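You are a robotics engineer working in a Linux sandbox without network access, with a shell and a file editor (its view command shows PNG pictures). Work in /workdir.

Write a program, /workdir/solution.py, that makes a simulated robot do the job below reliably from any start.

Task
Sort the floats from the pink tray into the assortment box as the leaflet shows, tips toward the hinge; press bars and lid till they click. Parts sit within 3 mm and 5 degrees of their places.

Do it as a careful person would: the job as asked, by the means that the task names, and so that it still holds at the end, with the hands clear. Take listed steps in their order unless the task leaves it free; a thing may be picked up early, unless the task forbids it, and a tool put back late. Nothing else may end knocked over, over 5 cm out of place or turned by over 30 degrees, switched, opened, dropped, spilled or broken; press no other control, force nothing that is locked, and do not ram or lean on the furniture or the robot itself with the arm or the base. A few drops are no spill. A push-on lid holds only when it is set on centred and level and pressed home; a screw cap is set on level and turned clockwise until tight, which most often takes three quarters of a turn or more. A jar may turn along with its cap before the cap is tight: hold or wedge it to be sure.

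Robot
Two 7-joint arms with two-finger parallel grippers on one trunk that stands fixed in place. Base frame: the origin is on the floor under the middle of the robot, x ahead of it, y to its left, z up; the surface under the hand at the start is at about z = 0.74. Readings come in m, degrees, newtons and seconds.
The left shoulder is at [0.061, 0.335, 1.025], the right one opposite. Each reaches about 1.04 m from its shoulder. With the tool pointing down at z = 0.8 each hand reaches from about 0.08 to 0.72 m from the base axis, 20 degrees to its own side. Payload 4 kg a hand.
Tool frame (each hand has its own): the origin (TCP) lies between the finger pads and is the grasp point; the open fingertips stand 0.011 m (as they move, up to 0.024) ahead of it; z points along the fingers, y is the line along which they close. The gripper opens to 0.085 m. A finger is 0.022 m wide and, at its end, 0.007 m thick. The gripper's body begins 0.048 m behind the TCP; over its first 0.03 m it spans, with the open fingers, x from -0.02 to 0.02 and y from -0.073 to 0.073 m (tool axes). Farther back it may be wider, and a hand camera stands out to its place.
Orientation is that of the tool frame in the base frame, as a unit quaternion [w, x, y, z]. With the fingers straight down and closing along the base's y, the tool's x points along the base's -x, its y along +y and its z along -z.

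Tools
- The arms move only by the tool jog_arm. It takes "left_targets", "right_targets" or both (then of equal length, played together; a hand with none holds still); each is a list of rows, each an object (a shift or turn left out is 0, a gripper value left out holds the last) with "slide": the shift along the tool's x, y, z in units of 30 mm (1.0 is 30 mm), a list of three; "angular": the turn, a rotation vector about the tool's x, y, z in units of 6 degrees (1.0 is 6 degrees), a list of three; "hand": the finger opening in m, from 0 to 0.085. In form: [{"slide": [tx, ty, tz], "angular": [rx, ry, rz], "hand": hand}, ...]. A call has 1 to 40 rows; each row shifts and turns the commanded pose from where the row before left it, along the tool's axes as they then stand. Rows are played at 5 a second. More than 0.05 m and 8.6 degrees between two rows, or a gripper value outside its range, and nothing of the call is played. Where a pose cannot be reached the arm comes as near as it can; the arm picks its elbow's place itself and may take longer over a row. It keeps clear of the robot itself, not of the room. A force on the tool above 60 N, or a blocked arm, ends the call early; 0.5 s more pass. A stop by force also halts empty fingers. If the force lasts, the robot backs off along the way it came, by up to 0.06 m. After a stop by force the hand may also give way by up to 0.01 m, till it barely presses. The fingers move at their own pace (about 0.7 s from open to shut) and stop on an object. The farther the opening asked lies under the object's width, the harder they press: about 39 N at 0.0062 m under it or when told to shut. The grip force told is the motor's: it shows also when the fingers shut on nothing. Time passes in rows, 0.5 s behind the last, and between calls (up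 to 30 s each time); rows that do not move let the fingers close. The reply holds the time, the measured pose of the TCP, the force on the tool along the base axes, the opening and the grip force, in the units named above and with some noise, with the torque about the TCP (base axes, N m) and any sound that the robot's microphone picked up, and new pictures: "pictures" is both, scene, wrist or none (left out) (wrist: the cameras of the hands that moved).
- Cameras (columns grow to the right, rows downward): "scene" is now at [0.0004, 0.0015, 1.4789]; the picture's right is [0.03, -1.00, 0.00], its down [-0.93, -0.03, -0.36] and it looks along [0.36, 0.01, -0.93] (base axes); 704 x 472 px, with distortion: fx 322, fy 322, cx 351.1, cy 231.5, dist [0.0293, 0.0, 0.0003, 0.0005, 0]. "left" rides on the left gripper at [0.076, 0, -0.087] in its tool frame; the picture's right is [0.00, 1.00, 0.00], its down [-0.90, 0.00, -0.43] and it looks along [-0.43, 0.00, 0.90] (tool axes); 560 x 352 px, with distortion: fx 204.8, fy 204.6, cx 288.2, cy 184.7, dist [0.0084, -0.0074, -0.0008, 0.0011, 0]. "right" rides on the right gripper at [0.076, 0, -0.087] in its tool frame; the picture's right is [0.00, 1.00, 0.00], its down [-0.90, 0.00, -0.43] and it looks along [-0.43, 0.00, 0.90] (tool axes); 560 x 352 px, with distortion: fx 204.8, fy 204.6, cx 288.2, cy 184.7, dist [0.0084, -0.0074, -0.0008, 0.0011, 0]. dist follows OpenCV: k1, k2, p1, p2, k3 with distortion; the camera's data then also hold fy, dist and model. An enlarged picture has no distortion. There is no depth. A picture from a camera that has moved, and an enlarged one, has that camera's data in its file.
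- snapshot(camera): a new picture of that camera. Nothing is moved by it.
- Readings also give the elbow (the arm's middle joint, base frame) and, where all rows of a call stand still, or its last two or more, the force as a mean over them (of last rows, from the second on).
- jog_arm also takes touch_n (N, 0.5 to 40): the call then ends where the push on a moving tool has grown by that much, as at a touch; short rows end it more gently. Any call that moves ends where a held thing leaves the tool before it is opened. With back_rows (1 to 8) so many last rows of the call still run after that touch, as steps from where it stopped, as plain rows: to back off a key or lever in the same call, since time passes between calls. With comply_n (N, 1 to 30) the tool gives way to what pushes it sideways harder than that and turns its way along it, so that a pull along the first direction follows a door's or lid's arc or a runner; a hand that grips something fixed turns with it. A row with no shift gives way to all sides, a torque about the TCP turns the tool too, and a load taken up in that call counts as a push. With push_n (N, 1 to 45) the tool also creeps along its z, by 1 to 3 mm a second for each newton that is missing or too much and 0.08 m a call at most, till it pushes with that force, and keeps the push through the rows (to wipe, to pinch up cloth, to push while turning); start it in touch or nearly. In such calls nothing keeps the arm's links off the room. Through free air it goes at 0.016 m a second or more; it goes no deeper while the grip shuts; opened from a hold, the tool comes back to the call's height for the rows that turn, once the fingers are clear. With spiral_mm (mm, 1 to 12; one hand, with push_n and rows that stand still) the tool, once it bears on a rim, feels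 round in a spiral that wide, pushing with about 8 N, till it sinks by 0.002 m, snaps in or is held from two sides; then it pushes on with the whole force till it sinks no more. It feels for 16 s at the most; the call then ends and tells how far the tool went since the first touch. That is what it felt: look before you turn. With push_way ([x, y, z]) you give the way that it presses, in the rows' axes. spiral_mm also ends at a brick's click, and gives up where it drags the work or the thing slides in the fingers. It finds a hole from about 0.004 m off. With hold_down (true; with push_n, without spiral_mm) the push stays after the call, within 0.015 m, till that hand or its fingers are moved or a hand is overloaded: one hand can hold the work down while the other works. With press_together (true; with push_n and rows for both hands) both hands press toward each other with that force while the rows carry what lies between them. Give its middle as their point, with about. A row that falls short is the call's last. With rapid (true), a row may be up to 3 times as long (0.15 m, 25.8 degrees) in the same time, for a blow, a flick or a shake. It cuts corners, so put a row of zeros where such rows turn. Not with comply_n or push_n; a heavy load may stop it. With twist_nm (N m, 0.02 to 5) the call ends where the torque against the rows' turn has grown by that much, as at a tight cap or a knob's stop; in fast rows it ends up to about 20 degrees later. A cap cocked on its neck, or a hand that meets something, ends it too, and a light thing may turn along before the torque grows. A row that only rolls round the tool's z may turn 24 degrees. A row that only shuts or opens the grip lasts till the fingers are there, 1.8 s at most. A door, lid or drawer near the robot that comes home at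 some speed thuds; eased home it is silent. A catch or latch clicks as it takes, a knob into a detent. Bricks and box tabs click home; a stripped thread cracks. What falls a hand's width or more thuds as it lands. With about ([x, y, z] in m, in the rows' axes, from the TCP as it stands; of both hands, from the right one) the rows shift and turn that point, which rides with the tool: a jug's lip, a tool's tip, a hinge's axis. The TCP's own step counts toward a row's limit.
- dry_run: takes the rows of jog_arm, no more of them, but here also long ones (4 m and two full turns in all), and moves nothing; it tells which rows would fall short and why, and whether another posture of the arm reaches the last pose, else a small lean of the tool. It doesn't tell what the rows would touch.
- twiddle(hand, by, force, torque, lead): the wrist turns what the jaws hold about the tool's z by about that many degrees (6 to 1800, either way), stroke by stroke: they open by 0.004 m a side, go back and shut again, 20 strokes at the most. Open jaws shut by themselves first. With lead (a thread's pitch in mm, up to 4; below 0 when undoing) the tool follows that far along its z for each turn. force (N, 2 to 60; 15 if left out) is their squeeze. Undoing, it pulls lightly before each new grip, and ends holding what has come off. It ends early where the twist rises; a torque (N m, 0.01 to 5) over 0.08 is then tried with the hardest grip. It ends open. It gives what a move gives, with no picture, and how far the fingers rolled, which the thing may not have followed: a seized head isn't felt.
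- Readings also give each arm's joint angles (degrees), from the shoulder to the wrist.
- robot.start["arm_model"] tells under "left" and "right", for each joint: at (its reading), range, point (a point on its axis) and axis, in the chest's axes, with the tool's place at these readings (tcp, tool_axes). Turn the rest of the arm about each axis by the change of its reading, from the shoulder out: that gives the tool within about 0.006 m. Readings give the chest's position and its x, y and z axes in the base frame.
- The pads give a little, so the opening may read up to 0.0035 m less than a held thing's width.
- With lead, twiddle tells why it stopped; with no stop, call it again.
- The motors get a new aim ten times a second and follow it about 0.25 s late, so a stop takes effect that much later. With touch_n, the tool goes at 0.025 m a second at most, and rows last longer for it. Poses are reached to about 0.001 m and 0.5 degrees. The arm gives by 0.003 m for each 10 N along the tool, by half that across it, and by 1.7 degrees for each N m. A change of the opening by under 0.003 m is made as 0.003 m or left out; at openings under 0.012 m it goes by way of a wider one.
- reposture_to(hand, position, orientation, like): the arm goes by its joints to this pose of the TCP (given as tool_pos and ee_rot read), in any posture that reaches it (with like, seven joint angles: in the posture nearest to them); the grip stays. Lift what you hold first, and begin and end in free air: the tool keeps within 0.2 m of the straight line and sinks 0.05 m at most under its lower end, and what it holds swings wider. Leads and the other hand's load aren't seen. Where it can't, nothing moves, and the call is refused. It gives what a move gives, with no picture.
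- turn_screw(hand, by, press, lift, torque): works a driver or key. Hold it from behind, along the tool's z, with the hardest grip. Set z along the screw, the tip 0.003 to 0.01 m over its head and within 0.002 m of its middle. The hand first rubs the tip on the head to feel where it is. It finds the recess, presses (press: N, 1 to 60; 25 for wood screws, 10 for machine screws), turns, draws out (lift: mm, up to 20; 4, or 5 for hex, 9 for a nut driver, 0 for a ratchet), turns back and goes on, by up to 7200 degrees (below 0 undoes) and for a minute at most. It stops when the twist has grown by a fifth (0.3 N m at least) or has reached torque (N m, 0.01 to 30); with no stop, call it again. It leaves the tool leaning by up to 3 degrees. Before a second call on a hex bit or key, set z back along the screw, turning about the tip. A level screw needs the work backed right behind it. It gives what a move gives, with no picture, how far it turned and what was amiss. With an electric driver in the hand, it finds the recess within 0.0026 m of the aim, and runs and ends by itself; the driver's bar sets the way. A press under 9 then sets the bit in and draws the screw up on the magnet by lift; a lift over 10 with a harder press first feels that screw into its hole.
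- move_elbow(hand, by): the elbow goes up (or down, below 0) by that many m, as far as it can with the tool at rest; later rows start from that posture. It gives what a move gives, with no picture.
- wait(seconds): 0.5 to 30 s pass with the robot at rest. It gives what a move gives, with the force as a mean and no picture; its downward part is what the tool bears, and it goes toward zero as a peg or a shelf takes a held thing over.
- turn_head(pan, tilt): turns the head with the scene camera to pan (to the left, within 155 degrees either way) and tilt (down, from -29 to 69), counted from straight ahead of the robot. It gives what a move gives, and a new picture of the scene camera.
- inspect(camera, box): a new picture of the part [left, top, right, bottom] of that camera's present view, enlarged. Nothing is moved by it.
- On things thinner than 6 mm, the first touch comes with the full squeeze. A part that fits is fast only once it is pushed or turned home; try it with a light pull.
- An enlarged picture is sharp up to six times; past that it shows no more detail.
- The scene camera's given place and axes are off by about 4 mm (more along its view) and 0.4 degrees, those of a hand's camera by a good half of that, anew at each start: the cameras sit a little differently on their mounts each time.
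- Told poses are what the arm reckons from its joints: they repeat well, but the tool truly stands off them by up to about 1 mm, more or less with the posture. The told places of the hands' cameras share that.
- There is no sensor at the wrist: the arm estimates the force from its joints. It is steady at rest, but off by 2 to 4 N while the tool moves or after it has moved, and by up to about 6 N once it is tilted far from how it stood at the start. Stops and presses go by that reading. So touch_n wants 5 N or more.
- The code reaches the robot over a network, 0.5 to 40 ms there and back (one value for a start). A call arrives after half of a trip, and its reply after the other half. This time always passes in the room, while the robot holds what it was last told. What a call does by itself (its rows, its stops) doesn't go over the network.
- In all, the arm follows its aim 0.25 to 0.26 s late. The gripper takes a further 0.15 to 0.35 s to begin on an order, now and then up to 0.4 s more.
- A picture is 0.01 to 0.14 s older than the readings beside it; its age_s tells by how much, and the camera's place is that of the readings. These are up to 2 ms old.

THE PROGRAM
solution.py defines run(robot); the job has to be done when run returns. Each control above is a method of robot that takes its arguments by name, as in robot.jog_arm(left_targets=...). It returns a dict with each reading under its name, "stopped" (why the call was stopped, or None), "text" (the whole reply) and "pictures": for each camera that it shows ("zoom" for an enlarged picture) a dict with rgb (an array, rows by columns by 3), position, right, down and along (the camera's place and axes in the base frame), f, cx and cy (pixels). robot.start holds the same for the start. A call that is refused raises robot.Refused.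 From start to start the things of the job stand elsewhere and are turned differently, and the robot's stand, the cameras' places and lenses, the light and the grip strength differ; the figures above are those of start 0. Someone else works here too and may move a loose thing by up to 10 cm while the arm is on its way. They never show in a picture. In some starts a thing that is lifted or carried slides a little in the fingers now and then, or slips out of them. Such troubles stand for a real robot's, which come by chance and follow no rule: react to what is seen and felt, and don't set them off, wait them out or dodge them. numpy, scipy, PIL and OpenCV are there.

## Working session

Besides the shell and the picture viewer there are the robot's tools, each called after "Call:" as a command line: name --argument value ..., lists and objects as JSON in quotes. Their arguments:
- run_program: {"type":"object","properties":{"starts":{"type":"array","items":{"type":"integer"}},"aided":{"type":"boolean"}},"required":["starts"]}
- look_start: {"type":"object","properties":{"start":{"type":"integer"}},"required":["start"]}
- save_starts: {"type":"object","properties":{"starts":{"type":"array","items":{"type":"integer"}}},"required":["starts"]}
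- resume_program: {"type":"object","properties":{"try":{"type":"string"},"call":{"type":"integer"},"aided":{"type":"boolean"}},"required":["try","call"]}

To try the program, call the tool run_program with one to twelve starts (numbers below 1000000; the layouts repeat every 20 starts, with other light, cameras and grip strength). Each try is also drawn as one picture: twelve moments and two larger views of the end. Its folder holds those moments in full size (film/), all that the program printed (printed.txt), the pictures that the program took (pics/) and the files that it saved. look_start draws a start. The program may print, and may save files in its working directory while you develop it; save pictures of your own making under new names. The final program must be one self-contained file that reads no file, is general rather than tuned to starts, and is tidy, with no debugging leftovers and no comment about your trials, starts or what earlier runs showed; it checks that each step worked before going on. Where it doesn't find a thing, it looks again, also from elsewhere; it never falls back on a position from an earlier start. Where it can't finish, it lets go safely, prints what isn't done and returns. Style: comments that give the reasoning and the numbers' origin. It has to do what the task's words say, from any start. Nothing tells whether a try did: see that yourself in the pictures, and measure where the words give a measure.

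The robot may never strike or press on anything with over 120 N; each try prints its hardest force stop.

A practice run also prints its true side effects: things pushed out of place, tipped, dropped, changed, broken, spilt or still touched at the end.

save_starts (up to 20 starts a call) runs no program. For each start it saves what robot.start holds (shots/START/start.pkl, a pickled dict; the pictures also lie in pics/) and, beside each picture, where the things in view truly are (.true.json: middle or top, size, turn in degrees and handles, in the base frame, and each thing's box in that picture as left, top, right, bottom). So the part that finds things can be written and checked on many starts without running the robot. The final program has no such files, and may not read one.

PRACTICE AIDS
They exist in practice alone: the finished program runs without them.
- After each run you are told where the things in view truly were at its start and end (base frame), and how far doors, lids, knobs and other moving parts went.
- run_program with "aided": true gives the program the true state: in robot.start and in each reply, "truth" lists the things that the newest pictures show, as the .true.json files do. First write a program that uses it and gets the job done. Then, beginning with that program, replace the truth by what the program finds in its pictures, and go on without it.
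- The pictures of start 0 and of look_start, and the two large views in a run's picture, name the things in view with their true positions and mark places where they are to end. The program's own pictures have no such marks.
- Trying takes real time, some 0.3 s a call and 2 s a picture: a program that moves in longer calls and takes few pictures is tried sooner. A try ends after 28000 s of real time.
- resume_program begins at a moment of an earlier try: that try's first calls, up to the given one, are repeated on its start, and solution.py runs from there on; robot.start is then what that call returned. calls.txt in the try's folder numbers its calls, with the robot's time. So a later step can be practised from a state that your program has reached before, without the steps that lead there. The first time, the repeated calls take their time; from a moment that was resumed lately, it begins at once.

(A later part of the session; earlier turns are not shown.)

```bash
cd /workdir && cat src/50_arm.py src/55_grasp.py
```

```text
# ---------------------------------------------------------------- arms

class Trouble(Exception):
    """A step went wrong in a way that a fresh look and another attempt may mend."""


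ROW_SHIFT, ROW_TURN, WIDE = 0.03, 6, 0.085
HOVER = 0.035  # fingertips this far above a part on the table clear the box's rim
# The hand camera's nominal place in the tool frame.
MOUNT = Pose(np.array([75.75, 0, -87]) * MM, rot([-19.99, -19.99, 88.36]))


class Arm:
    """One arm: absolute moves on top of jog_arm's relative rows, reach tests and its camera."""

    def __init__(self, robot, side):
        self.robot, self.side, self.reply = robot, side, robot.start
        model = robot.start["arm_model"][side]
        chest = Pose(robot.start["chest position"], np.array(robot.start["chest axes"]).T)
        self.zero, self.limits = np.array(model["at"]), np.array(model["range"])
        self.pivots, self.axes = chest(model["point"]), np.array(model["axis"]) @ chest.R.T
        self.home = chest @ Pose(model["tcp"], np.array(model["tool_axes"]).T)
        self.lens = View(robot.start["pictures"][side])
        self.mount, self.gains, self.heard, self.stuck = MOUNT, np.ones(3), "", False
        self.aim = self.pose  # the commanded pose, from which rows count
        # The part in the fingers, and its pose in the tool frame: as last measured, and as it was taken.
        self.part = self.held = self.taken = None
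        # Parked out to its side, the arm is clear of the scene camera's view and of the other arm. Nearer to
        # the shoulder the upper arm would stand upright, where it is free to swivel into odd postures.
        self.sign = 1 if side == "left" else -1
        self.parking = level((0.4, self.sign * 0.55, 1.06), -self.sign * 120) @ Pose(R=DOWN)

    def read(self, name):
        return np.array(self.reply[f"{self.side}_{name}"], float)

    @property
    def pose(self):
        return Pose(self.read("tool_pos"), Rotation.from_quat(np.roll(self.read("ee_rot"), -1)).as_matrix())

    @property
    def joints(self):
        return self.read("joint angles")

    @property
    def width(self):
        return float(self.read("width"))

    @property
    def clicked(self):
        return "click" in self.heard or "snap" in self.heard

    def forward(self, joints):
        """Tool pose and Jacobian at these joint readings."""
        link, pivots, axes = Pose(), [], []
        for pivot, axis, turn in zip(self.pivots, self.axes, joints - self.zero):
            pivots.append(link(pivot))
            axes.append(link.R @ axis)
            R = rot(axis * turn)
            link = link @ Pose(pivot - R @ pivot, R)
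        tool = link @ self.home
        return tool, np.vstack([np.cross(axes, tool.p - np.array(pivots)).T, np.array(axes).T])

    def posture(self, pose):
        """Joint angles that reach pose with the elbow straight up (third joint at 0), or None."""
        wrist = pose(self.home.inv()(self.pivots[5]))
        joints = np.array([heading(wrist - self.pivots[0]) * self.axes[0, 2], 40, 0, 80, 0, 60, 0.])
        tool, jacobian = self.forward(joints)
        turn = tool.R.T @ pose.R
        joints[6] = heading([turn[0, 0] + turn[1, 1], turn[1, 0] - turn[0, 1]]) * (jacobian[3:, 6] @ tool.R[:, 2])
        for _ in range(30):
            tool, jacobian = self.forward(joints)
            error = np.r_[pose.p - tool.p, np.radians(rotvec(pose.R @ tool.R.T))]
            if np.abs(error).max() < 0.5 * MM:
                return wrap(joints)
            jacobian[:, 2] = 0
            step = np.degrees(np.linalg.solve(jacobian.T @ jacobian + 1e-4 * np.eye(7), jacobian.T @ error))
            joints += step * min(1, 25 / np.abs(step).max())
        return None

    def reaches(self, *poses):
        """Whether all poses leave the joints 2 degrees to spare.

        The last joint is left out: a small swing of the elbow bridges the 10 degrees it lacks of a turn.
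        """
        low, high = self.limits[:6].T
        return all(joints is not None and np.all((low + 2 < joints[:6]) & (joints[:6] < high - 2))
                   for joints in map(self.posture, poses))

    def spin_to(self, start, goal):
        """The turn about the fingers (seen from above) from start to goal that keeps the last joint off its stops."""
        turn = goal.R @ start.R.T
        short = heading([turn[0, 0] + turn[1, 1], turn[1, 0] - turn[0, 1]])
        here, there = self.posture(start), self.posture(goal)
        if there is None:
            return short
        here = self.joints if here is None else here
        now = self.joints[6] + wrap(here[6] - self.joints[6])
        swing = (there[0] - here[0]) * self.axes[0, 2]
        sign = -np.sign(self.axes[6] @ self.home.R[:, 2])

        def cost(spin):
            guess = now + sign * (spin - swing)
            return max(abs(guess + wrap(there[6] - guess)), 182) + abs(spin) / 1000

        return min((short, short - 360, short + 360), key=cost)

    @staticmethod
    def line(start, goal, step=0.04, spin=0):
        """Poses on the way from start to goal, at most step and 7.5 degrees apart (a row allows 8.6)."""
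        rest = rotvec(goal.R @ rot(spin * Z) @ start.R.T)
        count = int(max(norm(goal.p - start.p) / step, (abs(spin) + norm(rest)) / 7.5)) + 1
        return [Pose(start.p + t * (goal.p - start.p), rot(t * rest) @ start.R @ rot(-t * spin * Z))
                for t in np.linspace(0, 1, count + 1)[1:]]

    def rebase(self):
        """Counts further rows from the measured pose. A turn within the arm's own accuracy is ignored."""
        turned = norm(rotvec(self.aim.R.T @ self.pose.R)) > 0.7
        self.aim = self.pose if turned else Pose(self.pose.p, self.aim.R)

    def jog(self, rows, **options):
        """Plays rows; returns whether a touch ended them. Any other stop, or a lost load, is trouble."""
        self.reply = self.robot.jog_arm(**{f"{self.side}_targets": rows}, **options)
        self.heard += str(self.reply.get("heard") or "")
        for row in rows:
            slide, angular = (np.array(row.get(key, 0 * X)) for key in ("slide", "angular"))
            self.aim = self.aim @ Pose(slide * ROW_SHIFT, rot(angular * ROW_TURN))
        if self.reply["stopped"] or norm(self.pose.p - self.aim.p) > 5 * MM:
            self.rebase()
        if self.part and self.width < self.part.squeeze + 0.7 * MM:
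            part, self.part = self.part, None
            raise Trouble(f"the {part.name} has slipped from the fingers")
        if self.reply["stopped"] and "touch_n" not in options:
            raise Trouble(f"the {self.side} arm was stopped: {self.reply['stopped']}")
        return bool(self.reply["stopped"])

    def follow(self, poses, opening=None, **options):
        """Plays the poses as rows; opening is one value or one for each."""
        for first in range(0, len(poses), 40):
            if first and len(self.line(self.aim, poses[first], 0.044)) > 1:
                self.settle(poses[first - 1])
            way = [self.aim] + poses[first:first + 40]
            steps = [a.inv() @ b for a, b in zip(way, way[1:])]
            rows = [{"slide": (s.p / ROW_SHIFT).tolist(), "angular": (rotvec(s.R) / ROW_TURN).tolist()} for s in steps]
            if opening is not None:
                for row, value in zip(rows, np.broadcast_to(opening, len(poses))[first:]):
                    row["hand"] = float(value)
            if self.jog(rows, **options):
                return True
        return False

    def settle(self, goal):
        """Lets the arm come to rest at goal, and then makes up for what is missing, as after a push."""
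        for attempt in range(3):
            if norm(self.pose.p - goal.p) > 1.5 * MM:
                if attempt:
                    self.rebase()
                self.follow(self.line(self.aim, goal) + [goal])
        if norm(self.pose.p - goal.p) > 3 * MM:
            self.stuck = True
            raise Trouble(f"the {self.side} arm does not reach {goal.p.round(2)}")

    def trim(self, goal):
        """Aims finely over goal. Sticking joints jump when they let go, so only half the miss is added."""
        for _ in range(2):
            miss = (self.pose.p - goal.p) * (1, 1, 0)
            if norm(miss) > 0.45 * MM:
                self.aim = self.aim.moved(miss / 2)
                self.follow([goal.at_height(self.aim.p[2])] * 2)

    def move(self, goal, step=0.04):
        self.follow(self.line(self.aim, goal, step))
        self.settle(goal)

    def feel(self, goal, step=2 * MM, force=6):
        """Moves toward goal until something is touched. Short rows keep the late stop gentle."""
        way = unit(goal.p - self.aim.p + 1e-9)
        touched = self.follow(self.line(self.aim, goal, step), touch_n=force)
        self.aim = self.aim.moved(way * ((self.pose.p - self.aim.p) @ way))  # such a call ends a little short
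        return touched

    def straighten(self):
        """Raises the elbow, which drifts sideways as the hand turns. A twisted arm starts afresh from parking."""
        if abs(self.joints[2]) > 30:
            with suppress(self.robot.Refused):
                self.reply = self.robot.move_elbow(hand=self.side, by=0.2)
        if abs(self.joints[2]) > 70 or self.stuck:
            self.stuck, clear = False, self.aim.backed(0.05)
            self.follow(self.line(self.aim, clear) + self.line(clear, clear.at_height(self.parking.p[2])))
            with suppress(self.robot.Refused):
                self.reply = self.robot.reposture_to(
                    hand=self.side, position=self.parking.p.tolist(), like=self.posture(self.parking).tolist(),
                    orientation=np.roll(Rotation.from_matrix(self.parking.R).as_quat(), 1).tolist())
            self.aim = self.pose

    def grip(self, opening):
        with suppress(Trouble):  # a part that passes from one hand to the other is told as a stop
            self.jog([{"hand": float(opening)}])

    def take(self, part, pose):
        """Shuts the fingers on the part at pose; they draw it to their middle, and their gap must fit it."""
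        self.grip(part.squeeze)
        self.jog([{}])
        if not max(part.squeeze + MM, 2 * part.half[1] - 4 * MM) < self.width < 2 * part.half[1] + 5 * MM:
            self.let_go()
            raise Trouble(f"the fingers have not caught the {part.name}")
        self.part, self.heard = part, ""
        self.held = self.taken = self.pose.inv() @ pose
        self.held.p[1] = 0

    def let_go(self):
        """Opens just enough to free the load, so that the fingers stay off its neighbours, and draws back."""
        gap, self.part = (2 if self.part in FLOATS else 4) * MM, None
        self.grip(min(self.width + gap, WIDE))
        self.move(self.aim.backed(HOVER), 8 * MM)

    def look(self, points):
        """An enlarged picture of the points by this hand's camera; its tool is the tool's pose then."""
        window = self.lens.window(points, self.pose @ self.mount)
        view = View(self.robot.inspect(camera=self.side, box=window)["pictures"]["zoom"], self.gains)
        # The picture's axes are told more finely than the tool's quaternion.
        view.tool = Pose(self.pose.p, view.pose.R @ MOUNT.R.T)
        view.pose = view.tool @ self.mount
        return view

    def calibrate(self):
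        """How well the wide open pads' outline (22 mm wide, 11 mm ahead) fits, and the camera's mount by it."""
        view = self.look(self.pose(corners(0.014, 0.056, (-0.03, 0.014))))
        edges = joined([segment(np.array(a) * MM + y * Y, np.array(b) * MM + y * Y, outward, 0.5 * MM)
                        for y in (-self.width / 2, self.width / 2)
                        for a, b, outward in (((-11, 0, -24), (-11, 0, 8), -X), ((-8, 0, 11), (8, 0, 11), Z))])
        seen, [share] = fit_outline([view], view.tool, lambda *_: [(edges, darkness)],
                                    (3, 3, 3, 0.3, 0.3, 0.3), (5, 3, 1.5, 0.7, 0.4))
        return share, seen.inv() @ view.pose


# ---------------------------------------------------------------- the hand's shape, and grasps

def fingertip(opening):
    """How far the fingertips stand ahead of the TCP; they swing back as they open."""
    return np.interp(opening, (0.025, 0.04, 0.06, 0.075, 0.085), (0.024, 0.0224, 0.019, 0.015, 0.011))


def pointing_at(spot, opening=0):
    """The tool pose that has its fingertips on spot, fingers against spot's z."""
    return spot @ Pose(fingertip(opening) * Z, DOWN)


def clearance(tool, opening, points, load=None):
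    """The least gaps from the points to the fingers (with the load's corners, if given) and to the rest.

    Each block (x from, to, |y| from, to, z of its front; mm) reaches back without end, so a pose that is
    clear can also be approached along the fingers.
    """
    w, tip = opening / 2 / MM, fingertip(opening) / MM
    fingers = [(-11, 11, w, w + 7.5, tip), (-7.5, 7.5, w, w + 13.5, tip - 7)]
    if load is not None:
        (x0, _, _), (x1, y1, z1) = load.min(0) / MM, load.max(0) / MM
        fingers.append((x0, x1, -99, max(y1, w + 7.5), z1))
    body = [(-19, 19, -99, w + 26, tip - 40), (-19, 19, -99, min(w + 45, 73), -35), (-20, 20, -99, 68, -50),
            (-42, 42, -99, 42, -75), (-56, 102, -99, 18, -76), (-45, 82, -99, 48, -132)]
    x, y, z = tool.inv()(points).T / MM
    y = np.abs(y)
    return [min(np.max([x0 - x, x - x1, y0 - y, y - y1, z - z1], 0).min(initial=99)
                for x0, x1, y0, y1, z1 in blocks) * MM for blocks in (fingers, body)]


# tool is the tool's pose in the part's frame. A grasp that isn't firm serves only to move a part into the open.
Grasp = namedtuple("Grasp", "tool opening firm cost")
SNUG = 1.5 * MM  # the least gap between a pad and the part on the way down


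@cache
def grasps(part):
    """Ways to take the part, cheapest first: the upright ones at its best hold, with room beside the pads."""
    (_, side, height), found = part.half, []
    for (rank, (along, turn)), roll, pitch, gap in product(enumerate(part.holds), (0, 6, -6, 14, -14, 24, -24),
                                                           (0, 12, -12, 28, -28, 45, -45), (6 * MM, 3 * MM, SNUG)):
        axes = Pose(along * MM * X, rot(part.tilt * Y) @ rot(roll * X) @ rot(pitch * Y) @ rot(turn * Z) @ DOWN)
        # Leaning lowers a corner of a fingertip, which has to stay above what the part lies on.
        dip = np.abs(np.sin(np.radians([roll, pitch]))) @ (side + SNUG + 7 * MM, 10 * MM)
        depth = min(part.bite - height, height - 0.5 * MM - dip)
        firm = pitch == 0 and abs(roll) <= 6 if part in FLOATS else roll == 0 and abs(pitch) <= 12
        if depth > 2 * MM - height:
            cost = rank + abs(roll) / 2 + abs(pitch) / 3 + 0.6 * (6 - gap / MM) + 15 * (not firm)
            found.append(Grasp(axes.backed(fingertip(2 * side) - depth), 2 * (side + gap), firm, cost))
    return sorted(found, key=lambda grasp: grasp.cost)


# ---------------------------------------------------------------- what is where

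class Bench:
    """All that has been seen on the table."""

    def __init__(self):
        self.box = self.tray = self.board = None
        self.lid_open, self.shaken = True, False
        self.tall, self.loose, self.done = [], [], []
        self.vacated = []  # parts as they lay before they were taken: free spots with room for the hand
        self.snags = []  # where the fingertips were when a grasp failed
        self.doubts = []  # where a part seemed to lie that then could not be taken
        self.misses = Counter()  # how often each kind was searched for in vain

    @property
    def todo(self):
        return [place for place in PLACES if place not in self.done]

    def note_box(self, pose):
        """Pressing shifts the box by up to 3 mm. Anything more was a push, which may have thrown the floats."""
        rim = corners(*BOX_HALF)
        if any(place in CRADLES for place in self.done):
            self.shaken |= norm(pose(rim) - self.box(rim)).max() > 4 * MM
        self.box = pose

    def fixtures(self):
        """Points of the box, its lid and the parts in place."""
        if self.box is None:
            return np.zeros((0, 3))
        placed = [place.pose(place.part.surface) for place in self.done]
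        return self.box(np.concatenate([BOX_POINTS] + [LID_POINTS] * self.lid_open + placed))

    def obstacles(self, but=None):
        loose = [thing.pose(thing.part.surface) for thing in self.loose if thing is not but]
        tray = [self.tray(wall(corners(*TRAY_HALF - inset), [0])) for inset in (0, 8 * MM) if self.tray]
        board = [self.board(wall(corners(*BOARD_HALF), [0]))] if self.board else []
        return np.concatenate([self.fixtures()] + self.tall + loose + tray + board)

    def ground(self, point):
        """The height of what lies under point."""
        floors = (self.box, BOX_HALF, FLOOR), (self.tray, TRAY_HALF, TRAY_FLOOR), (self.board, BOARD_HALF, BOARD_TOP)
        return next((z for frame, half, z in floors if frame and within(frame, half, point)), TABLE)

    def sure(self, part):
        """The score from which a sighting counts. It is lowered when the whole table showed no better one."""
        return part.sure * (1 - 0.08 * min(self.misses[part.name], 3))

    def is_loose(self, thing):
        """Whether a sighting is more than a label, or a part in place that was fitted at a wrong height."""
        placed = [spine(part, self.box @ pose) for part, pose in self.done if part.name == thing.part.name]
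        if thing.part not in FLOATS:
            others = [spine(part, self.box @ pose) for part, pose in self.done if type(part) is type(thing.part)]
            return overlap(thing, placed, 0.025) < 0.6 and overlap(thing, others, 6 * MM) < 0.6
        on_label = overlap(thing, self.box(LABEL_SPINES), 7 * MM) > 0.5
        return overlap(thing, placed, 6 * MM) < 0.6 and (thing.score > 0.72 or not on_label)

    def note(self, things, centre, radius):
        """Takes in fresh sightings, which replace all older ones within radius; returns the loose ones."""
        def among(thing, others):
            return any(thing.part.name == part.name and norm(thing.pose.p - pose.p) < 0.011 for part, pose, _ in others)

        fresh = []
        for thing in sorted(things, key=lambda thing: -thing.score):
            if thing.score > self.sure(thing.part) and self.is_loose(thing) and not among(thing, fresh):
                fresh.append(thing)
        self.loose = fresh + [old for old in self.loose if self.is_loose(old)
                              and norm((old.pose.p - centre)[:2]) > radius and not among(old, fresh)]
        return fresh

    def cradle_of(self, thing):
        """The open place between whose ribs a float already lies the right way round, or None."""
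        for place in self.todo:
            seat = self.box @ place.pose
            if (place in CRADLES and place.part is thing.part and within(seat, (0.02, 4 * MM), thing.pose.p)
                    and abs(wrap(thing.pose.yaw - seat.yaw)) < 25):
                return place
        return None

    def plan_grasp(self, arm, thing, shift=0 * X, limit=60):
        """The cheapest grasp within reach that costs less than limit, or None. Grazing a neighbour costs."""
        pose, points, cheapest = thing.pose.moved(shift), self.obstacles(but=thing), None
        points = points[norm(points - pose.p) < 0.2 + thing.part.half[0] / 2]
        for grasp in grasps(thing.part):
            if grasp.cost >= limit:
                break
            tool, swept = pose @ grasp.tool, corners(0.011, grasp.opening / 2, [fingertip(grasp.opening)])
            fingers, body = clearance(tool, grasp.opening, points, swept)
            failed = sum(norm(tool(fingertip(0) * Z) - snag) < 0.012 for snag in self.snags)
            cost = grasp.cost + 8 * max(0, 1 - fingers / MM) + 15 * failed
            if cost < limit and fingers > -3 * MM and body > 4 * MM and arm.reaches(tool, tool.backed(HOVER)):
                cheapest, limit = grasp._replace(cost=cost), cost
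        return cheapest

    def plan_drag(self, arm, thing):
        """Where to set the shut fingertips on a hemmed-in part, and the least shift that frees it; or None."""
        part, pose, points = thing.part, thing.pose, self.obstacles(but=thing)
        heights = pose(part.surface)[:, 2]
        beside = points[(points[:, 2] > heights.min()) & (points[:, 2] < heights.max() + 0.012)]

        def met(shift):
            return np.all(np.abs(pose.moved(shift).inv()(beside)[:, :2]) < part.half[:2] - 3 * MM, axis=1).sum()

        for distance, turn in product((0.012, 0.025, 0.05, 0.08, 0.11, 0.15), (90, -90, 0, 180, 5, -5, 175, -175)):
            shift = distance * rot((pose.yaw + turn) * Z)[:, 0]
            way = np.linspace(0 * X, shift, 25)
            # The tray stands close to the table's front edge.
            overhangs = (pose.p + shift)[0] < min(pose.p[0], (self.tray or self.box).p[0] - TRAY_HALF[0] + 0.015)
            if overhangs or max(map(met, way)) > met(0 * X) + 1 or not self.plan_grasp(arm, thing, shift, 20):
                continue
            spots = (0,) if abs(turn) == 90 else (0, 0.4, -0.4, 0.8, -0.8)
            for lean, along, spin in product((0, 15, -15, 30, -30), spots, (90, -90, 0, 180)):
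                tool = pointing_at(level(pose(part.half * (along, 0, 1)), pose.yaw).turned(lean * X).turned(spin * Z))
                if (all(min(clearance(tool.moved(step + 7 * MM * Z), 0, points)) > MM for step in way[::6])
                        and arm.reaches(tool.backed(HOVER), tool.moved(shift))):
                    return tool, shift
        return None

    def plan_rest(self, arm):
        """Where to lay the held part down: the roomiest level spot that one of its sort was taken from."""
        part, points = arm.part, self.obstacles()
        spots = [(level(old.pose.p + (part.half - old.part.half) * Z, old.pose.yaw + turn).turned(-part.tilt * Y),
                  abs(old.pose.R[2, 0] - np.sin(np.radians(old.part.tilt))))
                 for old in self.vacated if type(old.part) is type(part) for turn in (0, 180)]
        # Failing that, the bare table beyond the board on the right.
        spare = level((self.box.p[0], self.box.p[1] - 0.48, TABLE + part.half[2]), 0)

        def cost(option):
            spot, slope = option
            tool = spot @ arm.taken.inv()
            room = min(0.01, *clearance(tool, arm.width, points, arm.taken(part.surface)))
            return 2 * (not arm.reaches(tool)) - 100 * room + 5 * slope + abs(wrap(tool.yaw - arm.pose.yaw)) / 1000

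        return min(spots + [(spare, 0.15)], key=cost)[0]

    def plan_seat(self, arm, place):
        """The held part's pose in the box: the way round that keeps the hand clear and shows it the labels."""
        def cost(seat):
            tool = self.box @ seat @ arm.held.inv()
            cramped = min(clearance(tool, arm.width + 4 * MM, self.fixtures())) < 0
            return norm((tool @ MOUNT).p - self.box(-0.04 * Y)) + cramped + 2 * (not arm.reaches(tool))

        # A float that rests tilted comes to lie ahead of where it is let go, by about 0.1 mm a degree.
        aim = place.pose @ Pose(-0.1 * MM * place.part.tilt * X)
        return min((aim.turned(turn * Z) for turn in place.part.turns), key=cost)
```

```bash
cd /workdir && sed -n 1,330p src/60_job.py
```

```text
# ---------------------------------------------------------------- getting about and looking

class Worker:
    """Both arms and the head: moves that keep clear of the bench, and the looks that fill it in."""

    def __init__(self, robot):
        self.robot, self.bench = robot, Bench()
        self.arms = self.left, self.right = Arm(robot, "left"), Arm(robot, "right")
        self.arm = self.right  # the one at work; the other is parked
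        self.skew = np.zeros(3)  # from where the scene camera shows things to where the hands find them
        self.gains = np.ones(3)  # the scene camera's white balance

    def other(self, arm):
        return self.right if arm is self.left else self.left

    def arm_for(self, part, point):
        """Floats are the left arm's and blocks the right one's, unless they lie beyond the box."""
        divide = self.bench.box.p[1] + (-0.13 if part in FLOATS else 0.13)
        return self.left if point[1] > divide else self.right

    def travel(self, arm, goal, opening=None):
        """Draws back along the fingers, crosses at the lowest clear height and goes in along the fingers."""
        arm.straighten()
        width = max(arm.width, opening or 0)
        load = corners(0.011, width / 2, [0.024])
        if arm.part:
            load = np.r_[load, arm.held(corners(*arm.part.half[:2], (-arm.part.half[2], arm.part.half[2])))]
        points = self.bench.obstacles()
        points = np.r_[points, points[points[:, 2] > TABLE + 0.09] + 0.02 * Z]  # lid and tub are crossed at speed
        lowest = TABLE + 0.05 + load[:, 2].max() if self.bench.box else TABLE + 0.25
        for height in np.linspace(lowest, TABLE + 0.25, 10):
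            start, end = (pose.backed(max(0, pose.p[2] / pose.R[2, 2] - height / pose.R[2, 2]))
                          for pose in (arm.aim, goal))
            spin = arm.spin_to(start, end)
            near = points[points[:, 2] > height - 0.08]
            if all(min(clearance(pose, width, near, load)) > 8 * MM for pose in arm.line(start, end, 0.015, spin)):
                break
        if norm(start.p - arm.aim.p) > 2 * MM:
            arm.follow(arm.line(arm.aim, start, 0.03))
        # The doubled row keeps the lagging arm from cutting the corner.
        arm.follow(arm.line(arm.aim, end, spin=spin) + [end] + arm.line(end, goal, 0.025), opening)
        arm.settle(goal)
        if opening is not None and abs(arm.width - opening) > 1.5 * MM:
            arm.grip(opening)

    def park(self, arm):
        if norm(arm.pose.p - arm.parking.p) > 0.01:
            self.travel(arm, arm.parking)

    def go(self, arm, goal, opening=None):
        self.park(self.other(arm))
        self.arm = arm
        self.travel(arm, goal, opening)

    def peer(self, arm, target, half, height):
        """A view of the patch round target, by the hand from about that height; target's x is the camera's side."""
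        points = self.bench.obstacles()
        for rise, lean, turn in product((0, 0.05, 0.1), (0, -20, 20), (0, 180, 90, -90)):
            # The picture ends 15 degrees ahead of the camera, and the fingers begin 29 degrees behind it.
            front, rear = np.tan(np.radians([15, 29])) * (height + rise - MOUNT.p[2]) - half[turn % 180 > 0]
            ahead = max(-front, rear) - MOUNT.p[0]
            pose = level(target.p, target.yaw + turn).turned(lean * Y) @ Pose((ahead, 0, height + rise), DOWN)
            sight = np.linspace((pose @ MOUNT).p, target.p, 30)[:-5, None]
            hidden = any(norm(tall - sight).min() < 0.02 for tall in self.bench.tall) and not rise
            if not hidden and min(clearance(pose, arm.width, points)) > 0.012 and arm.reaches(pose):
                self.go(arm, pose)
                return arm.look(target(corners(*half)))
        raise Trouble(f"no hand can look at {target.p.round(2)}")

    def calibrate(self, arm):
        """Measures the camera's mount at the parking place, turning the hand till the background suits."""
        results = []
        for turn in (0, 40, 80, 120):
            self.travel(arm, arm.parking.turned(-arm.sign * turn * Z), WIDE)
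            results.append(arm.calibrate())
            if results[-1][0] > 0.95:
                break
        share, mount = max(results, key=lambda result: result[0])
        if share > 0.75:
            arm.mount = mount

    def overviews(self):
        """Views of the whole table, each with the patch it shows: three by the head, then by the hands."""
        for arm in self.arms:
            self.park(arm)
        scene, views = View(self.robot.turn_head(pan=0, tilt=60)["pictures"]["scene"]), []
        for y in (0.04, 0.38, -0.3):
            centre, half = np.array([0.49, y, TABLE]), (0.3, 0.29)
            window = scene.window(centre + corners(*half), scene.pose)
            view = View(self.robot.inspect(camera="scene", box=window)["pictures"]["zoom"], self.gains)
            view.pose = view.pose.moved(self.skew)
            views.append((view, centre, half))
        self.bench.board = find_board(*views[-1]) or self.bench.board
        yield views
        for y, x in product((0.04, 0.26, 0.48, -0.18, -0.4), (0.38, 0.6)):
            centre, half = np.array([x, y, TABLE]), (0.19, 0.19)
            yield [(self.peer(self.left if y > 0 else self.right, Pose(centre), half, 0.3), centre, half)]

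    def find_box(self):
        """Finds the box, and with it the tray, the board, the tub and the loose dividers and bars."""
        bench = self.bench
        for views in self.overviews():
            boxes = [fit_box(patch[0], rough) for patch in views for rough in spot_box(*patch)]
            if boxes and best(boxes).score > 1.5:
                break
        else:
            raise Trouble("the box is nowhere to be seen")
        rough = best(boxes).pose
        bench.note_box(rough)
        if len(views) > 1 and views[0][0].shows(rough(FLOOR_GRID)).all():
            self.gains *= views[0][0].balance(rough(FLOOR_GRID), FLOOR_TINT)
        self.view_box(self.right, search=False)
        shift = bench.box.p - rough.p
        self.skew = self.skew + shift
        for view, centre, half in views:
            view.pose = view.pose.moved(shift)
            bench.tray = find_tray(view, centre, half) or bench.tray
            bench.note(find_blocks(view, centre, half), centre, 0)
        bench.board = find_board(*views[-1])
        # The tub stands behind the parts on the right; the box and the floor are pale too, so they are left out.
        bench.tall = find_tall(views[-1][0], bench.box.at_height(TABLE).p + (0.25, -0.36, 0), (0.2, 0.2))

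    def view_box(self, arm, x=0, search=True):
        """Measures the box from over its front half at x, where neither fingers nor dividers hide anything."""
        bench = self.bench
        for height in (0.13, 0.25):
            self.go(arm, bench.box @ level((x, 0.05, height + 0.1 * (arm.part in (LONG, SHORT))), -90) @ Pose(R=DOWN))
            view = arm.look(bench.box(corners(height, 0.75 * height)))
            found = fit_box(view, bench.box)
            if found.score < 1.5:
                roughs = spot_box(view, bench.box.at_height(TABLE).p, (0.25, 0.25))
                found = best([found] + [fit_box(view, rough) for rough in roughs])
            # One label confirms that it stands where it stood; a new place takes two.
            if found.score > (0.7 if norm(found.pose.p - bench.box.p) < 8 * MM else 1.5):
                bench.note_box(found.pose)
                arm.gains *= view.balance(bench.box(FLOOR_GRID), FLOOR_TINT)
                return view
        if not search:
            raise Trouble("the box is not where it seemed to be")
        self.find_box()
        return self.view_box(arm, x, search=False)

    def view_tray(self):
        """Measures the tray from its side away from the box, looking under the lid; returns the floats seen."""
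        bench, overviews = self.bench, self.overviews()
        for _ in range(14):
            if bench.tray:
                centre, half = bench.tray.at_height(TABLE).p, (0.17, 0.17)
                view = self.peer(self.left, level(centre, 90), half, 0.27)
                bench.tray = find_tray(view, centre, (0.3, 0.3))
                if bench.tray and norm((bench.tray.p - centre)[:2]) < 0.025:
                    return bench.note(find_floats(view, centre, half), centre, 0.16)
            else:
                bench.tray = next(filter(None, (find_tray(*patch) for patch in next(overviews, []))), None)
        raise Trouble("the tray is nowhere to be seen")


# ---------------------------------------------------------------- the job

# Offsets in the box's frame that are tried in turn where a part catches; the notches have 1 mm of play.
OFFSETS = [size * MM * way for size in (0.7, 1.4) for way in (-Y, X, -X, Y)]


class Job(Worker):
    """The leaflet's steps, each with its check and another attempt if that fails."""

    def __init__(self, robot):
        super().__init__(robot)
        self.tries = Counter()
        self.tray_home, self.lid_swung = None, False

    def work(self):
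        for arm in self.arms:
            self.persist(self.calibrate, arm)
        self.persist(self.find_box)
        self.persist(self.view_box, self.left)  # for its camera's white balance
        while self.bench.lid_open:
            while self.bench.todo:
                self.persist(self.install, self.bench.todo[0])
            self.persist(self.close_lid)
        self.persist(self.return_tray)

    def persist(self, step, *arguments):
        """Repeats a step until it works; each step has so many attempts over the whole job."""
        while self.tries[step, arguments] < 10:
            self.tries[step, arguments] += 1
            try:
                return step(*arguments)
            except (Trouble, self.robot.Refused, ValueError) as trouble:  # the last from a degenerate fit
                print(f"Trying again: {trouble}.")
        raise Trouble("a step keeps failing")

    def retire(self, arm):
        if arm.part:
            self.put_back(arm)
        self.park(arm)

    def finish(self):
        """Puts back whatever is still held, clears the hands and tells what isn't done."""
        for arm in (self.arm, self.other(self.arm)):
            try:
                self.persist(self.retire, arm)
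            except Trouble as trouble:
                print(f"The {arm.side} hand could not be cleared: {trouble}.")
        left = [place.part.name for place in self.bench.todo] + ["lid"] * self.bench.lid_open
        print("Not done: " + ", ".join(left) if left else "The box is filled and shut.")

    # ---- the tray

    def clear_tray(self):
        """Draws the tray out from under or beside the open lid until the hand has room over every float.

        Returns whether it had to.
        """
        bench = self.bench
        for draws in range(3):
            floats = [thing for thing in self.view_tray() if within(bench.tray, TRAY_HALF, thing.pose.p)]
            self.tray_home = self.tray_home or bench.tray
            away = bench.tray.R[:, 1] * np.sign(bench.tray.R[:, 1] @ (bench.tray.p - bench.box.p))
            hands, lid = [thing.pose @ grasps(thing.part)[0].tool for thing in floats], bench.box(LID_POINTS)
            # Beyond 0.17 m from its first place the tray would overhang the table's edge.
            room, shift = 0.15 - (bench.tray.p - self.tray_home.p) @ away, 0
            while shift < room and any(min(clearance(hand.moved(shift * away), 0.03, lid)) < 0 for hand in hands):
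                shift += 0.01
            if shift == 0:
                break
            self.draw_tray((shift + 0.02) * away)
        return draws > 0

    def draw_tray(self, shift):
        """Draws the tray sideways with the spread fingers just inside its leading wall."""
        bench, opening = self.bench, 0.075
        ahead = level(bench.tray.p, heading(shift)).at_height(TRAY_FLOOR + 3 * MM)
        points = bench.obstacles()
        spots = [pointing_at(ahead @ level((0.107, y, 0), turn), opening)
                 for y in (0, 0.012, -0.012, 0.024, -0.024) for turn in (0, 180)]
        tool = max(spots, key=lambda spot: min(4 * MM, *clearance(spot, opening, points)))
        self.go(self.left, tool.backed(HOVER), opening)
        self.left.feel(tool, 3 * MM)
        if self.left.pose.p[2] < tool.p[2] + 4 * MM:
            self.left.feel(self.left.aim.moved(shift), 5 * MM, 15)
            bench.tray = bench.tray.moved((self.left.pose.p - tool.p) * (1, 1, 0))
        self.left.move(self.left.aim.moved(0.05 * Z - 4 * MM * unit(shift)), 0.01)

    def return_tray(self):
        """Draws the tray back to its first place, or as near as it goes without touching the box."""
        bench = self.bench
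        if norm(bench.tray.p - self.tray_home.p) < 0.015:
            return
        for _ in range(3):
            self.view_tray()
            axis = bench.tray.R[:, 1]
            shift = axis * ((self.tray_home.p - bench.tray.p) @ axis)
            rim = bench.box(wall(corners(*BOX_HALF), [0]))
            while norm(shift) > 0.01 and any(within(bench.tray.moved(shift), TRAY_HALF + 0.012, p) for p in rim):
                shift -= 4 * MM * unit(shift)
            if norm(shift) < 0.015:
                return
            self.draw_tray(shift)
        raise Trouble("the tray is not back in its place")

    # ---- fetching a part

    def searches(self, part):
        """Ever wider looks for a part; after each the bench knows more."""
        bench = self.bench
        yield
        if part in FLOATS:
            self.clear_tray()
            yield
        for views in self.overviews():
            for view, centre, half in views:
                bench.note((find_floats if part in FLOATS else find_blocks)(view, centre, half), centre, 0)
            yield

    def locate(self, place):
        """A loose part for this place as seen from near by: the arm over it, the sighting and the view."""
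        bench, part = self.bench, place.part

        def doubts(thing):
            return sum(norm(thing.pose.p - point) < 0.02 for point in bench.doubts)

        def effort(thing):
            """Strays in the box come first, since they are in the way; then the easiest to take."""
            if within(bench.box, BOX_HALF, thing.pose.p):
                return doubts(thing), 0, norm(thing.pose.p - bench.box(place.pose.p))
            grasp = bench.plan_grasp(self.arm_for(part, thing.pose.p), thing)
            return doubts(thing), 1, (grasp.cost if grasp else 99) - 10 * thing.score

        # The more often a sighting has come to nothing, the wider the look before it is tried again.
        for stage, _ in enumerate(self.searches(part)):
            while known := [thing for thing in bench.loose if thing.part.name == part.name and doubts(thing) <= stage]:
                rough = min(known, key=effort)
                bench.loose.remove(rough)
                arm, length = self.arm_for(part, rough.pose.p), part.half[0] + 0.04
                # From its side its height and slope show; first from the side that turns the wrist less.
                outward = heading(rough.pose.p - arm.pivots[0])
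                across = outward + wrap(rough.pose.yaw + 90 - outward, 180) + 180 * doubts(rough)
                view = self.peer(arm, level(rough.pose.p, across), (0.045, length), 0.13)
                centre, half = rough.pose.at_height(TABLE).p, (length + 0.03,) * 2
                seen = bench.note((find_floats if part in FLOATS else find_blocks)(view, centre, half), centre, 0.025)
                if seen := [thing for thing in seen if thing.part.name == part.name]:
                    return arm, min(seen, key=lambda thing: norm(thing.pose.p - centre)), view
                bench.doubts.append(rough.pose.p)
        bench.misses[part.name] += 1
        raise Trouble(f"no loose {part.name} is to be seen")

    def pick(self, place):
        """Grips a loose part for this place where it lies; returns the arm, the sighting and the grasp."""
        bench = self.bench
        arm, thing, far = self.locate(place)
        part, grasp = thing.part, bench.plan_grasp(arm, thing)
        bench.doubts.append(thing.pose.p)
        if grasp is None:
            if not (part in FLOATS and bench.ground(thing.pose.p) == TRAY_FLOOR and self.clear_tray()):
                self.drag(arm, thing)
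            raise Trouble(f"there was no room to take the {part.name}")
        self.go(arm, (thing.pose @ grasp.tool).backed(HOVER), grasp.opening)
        bench.loose.remove(thing)
        # A second look tells that it is still there and, together with the first, how high it lies.
        near = arm.look(thing.pose(corners(part.half[0] + 0.012, 0.025, (-part.half[2], part.half[2]))))
        pose = part.fit([far, near], thing.pose, (2, 2, 5 if part in FLOATS else 2, 0.2, 3, 3)).pose
        if part in FLOATS:
            resting = part.lying(pose, bench.ground(pose.p))
            if abs(resting.p[2] - pose.p[2]) < 3.5 * MM:
                pose = resting
        thing = part.fit([near], pose, (0.5, 1, 0, 0, 0, 1))
        if thing.score < 0.85 * bench.sure(part) or not bench.is_loose(thing):
```

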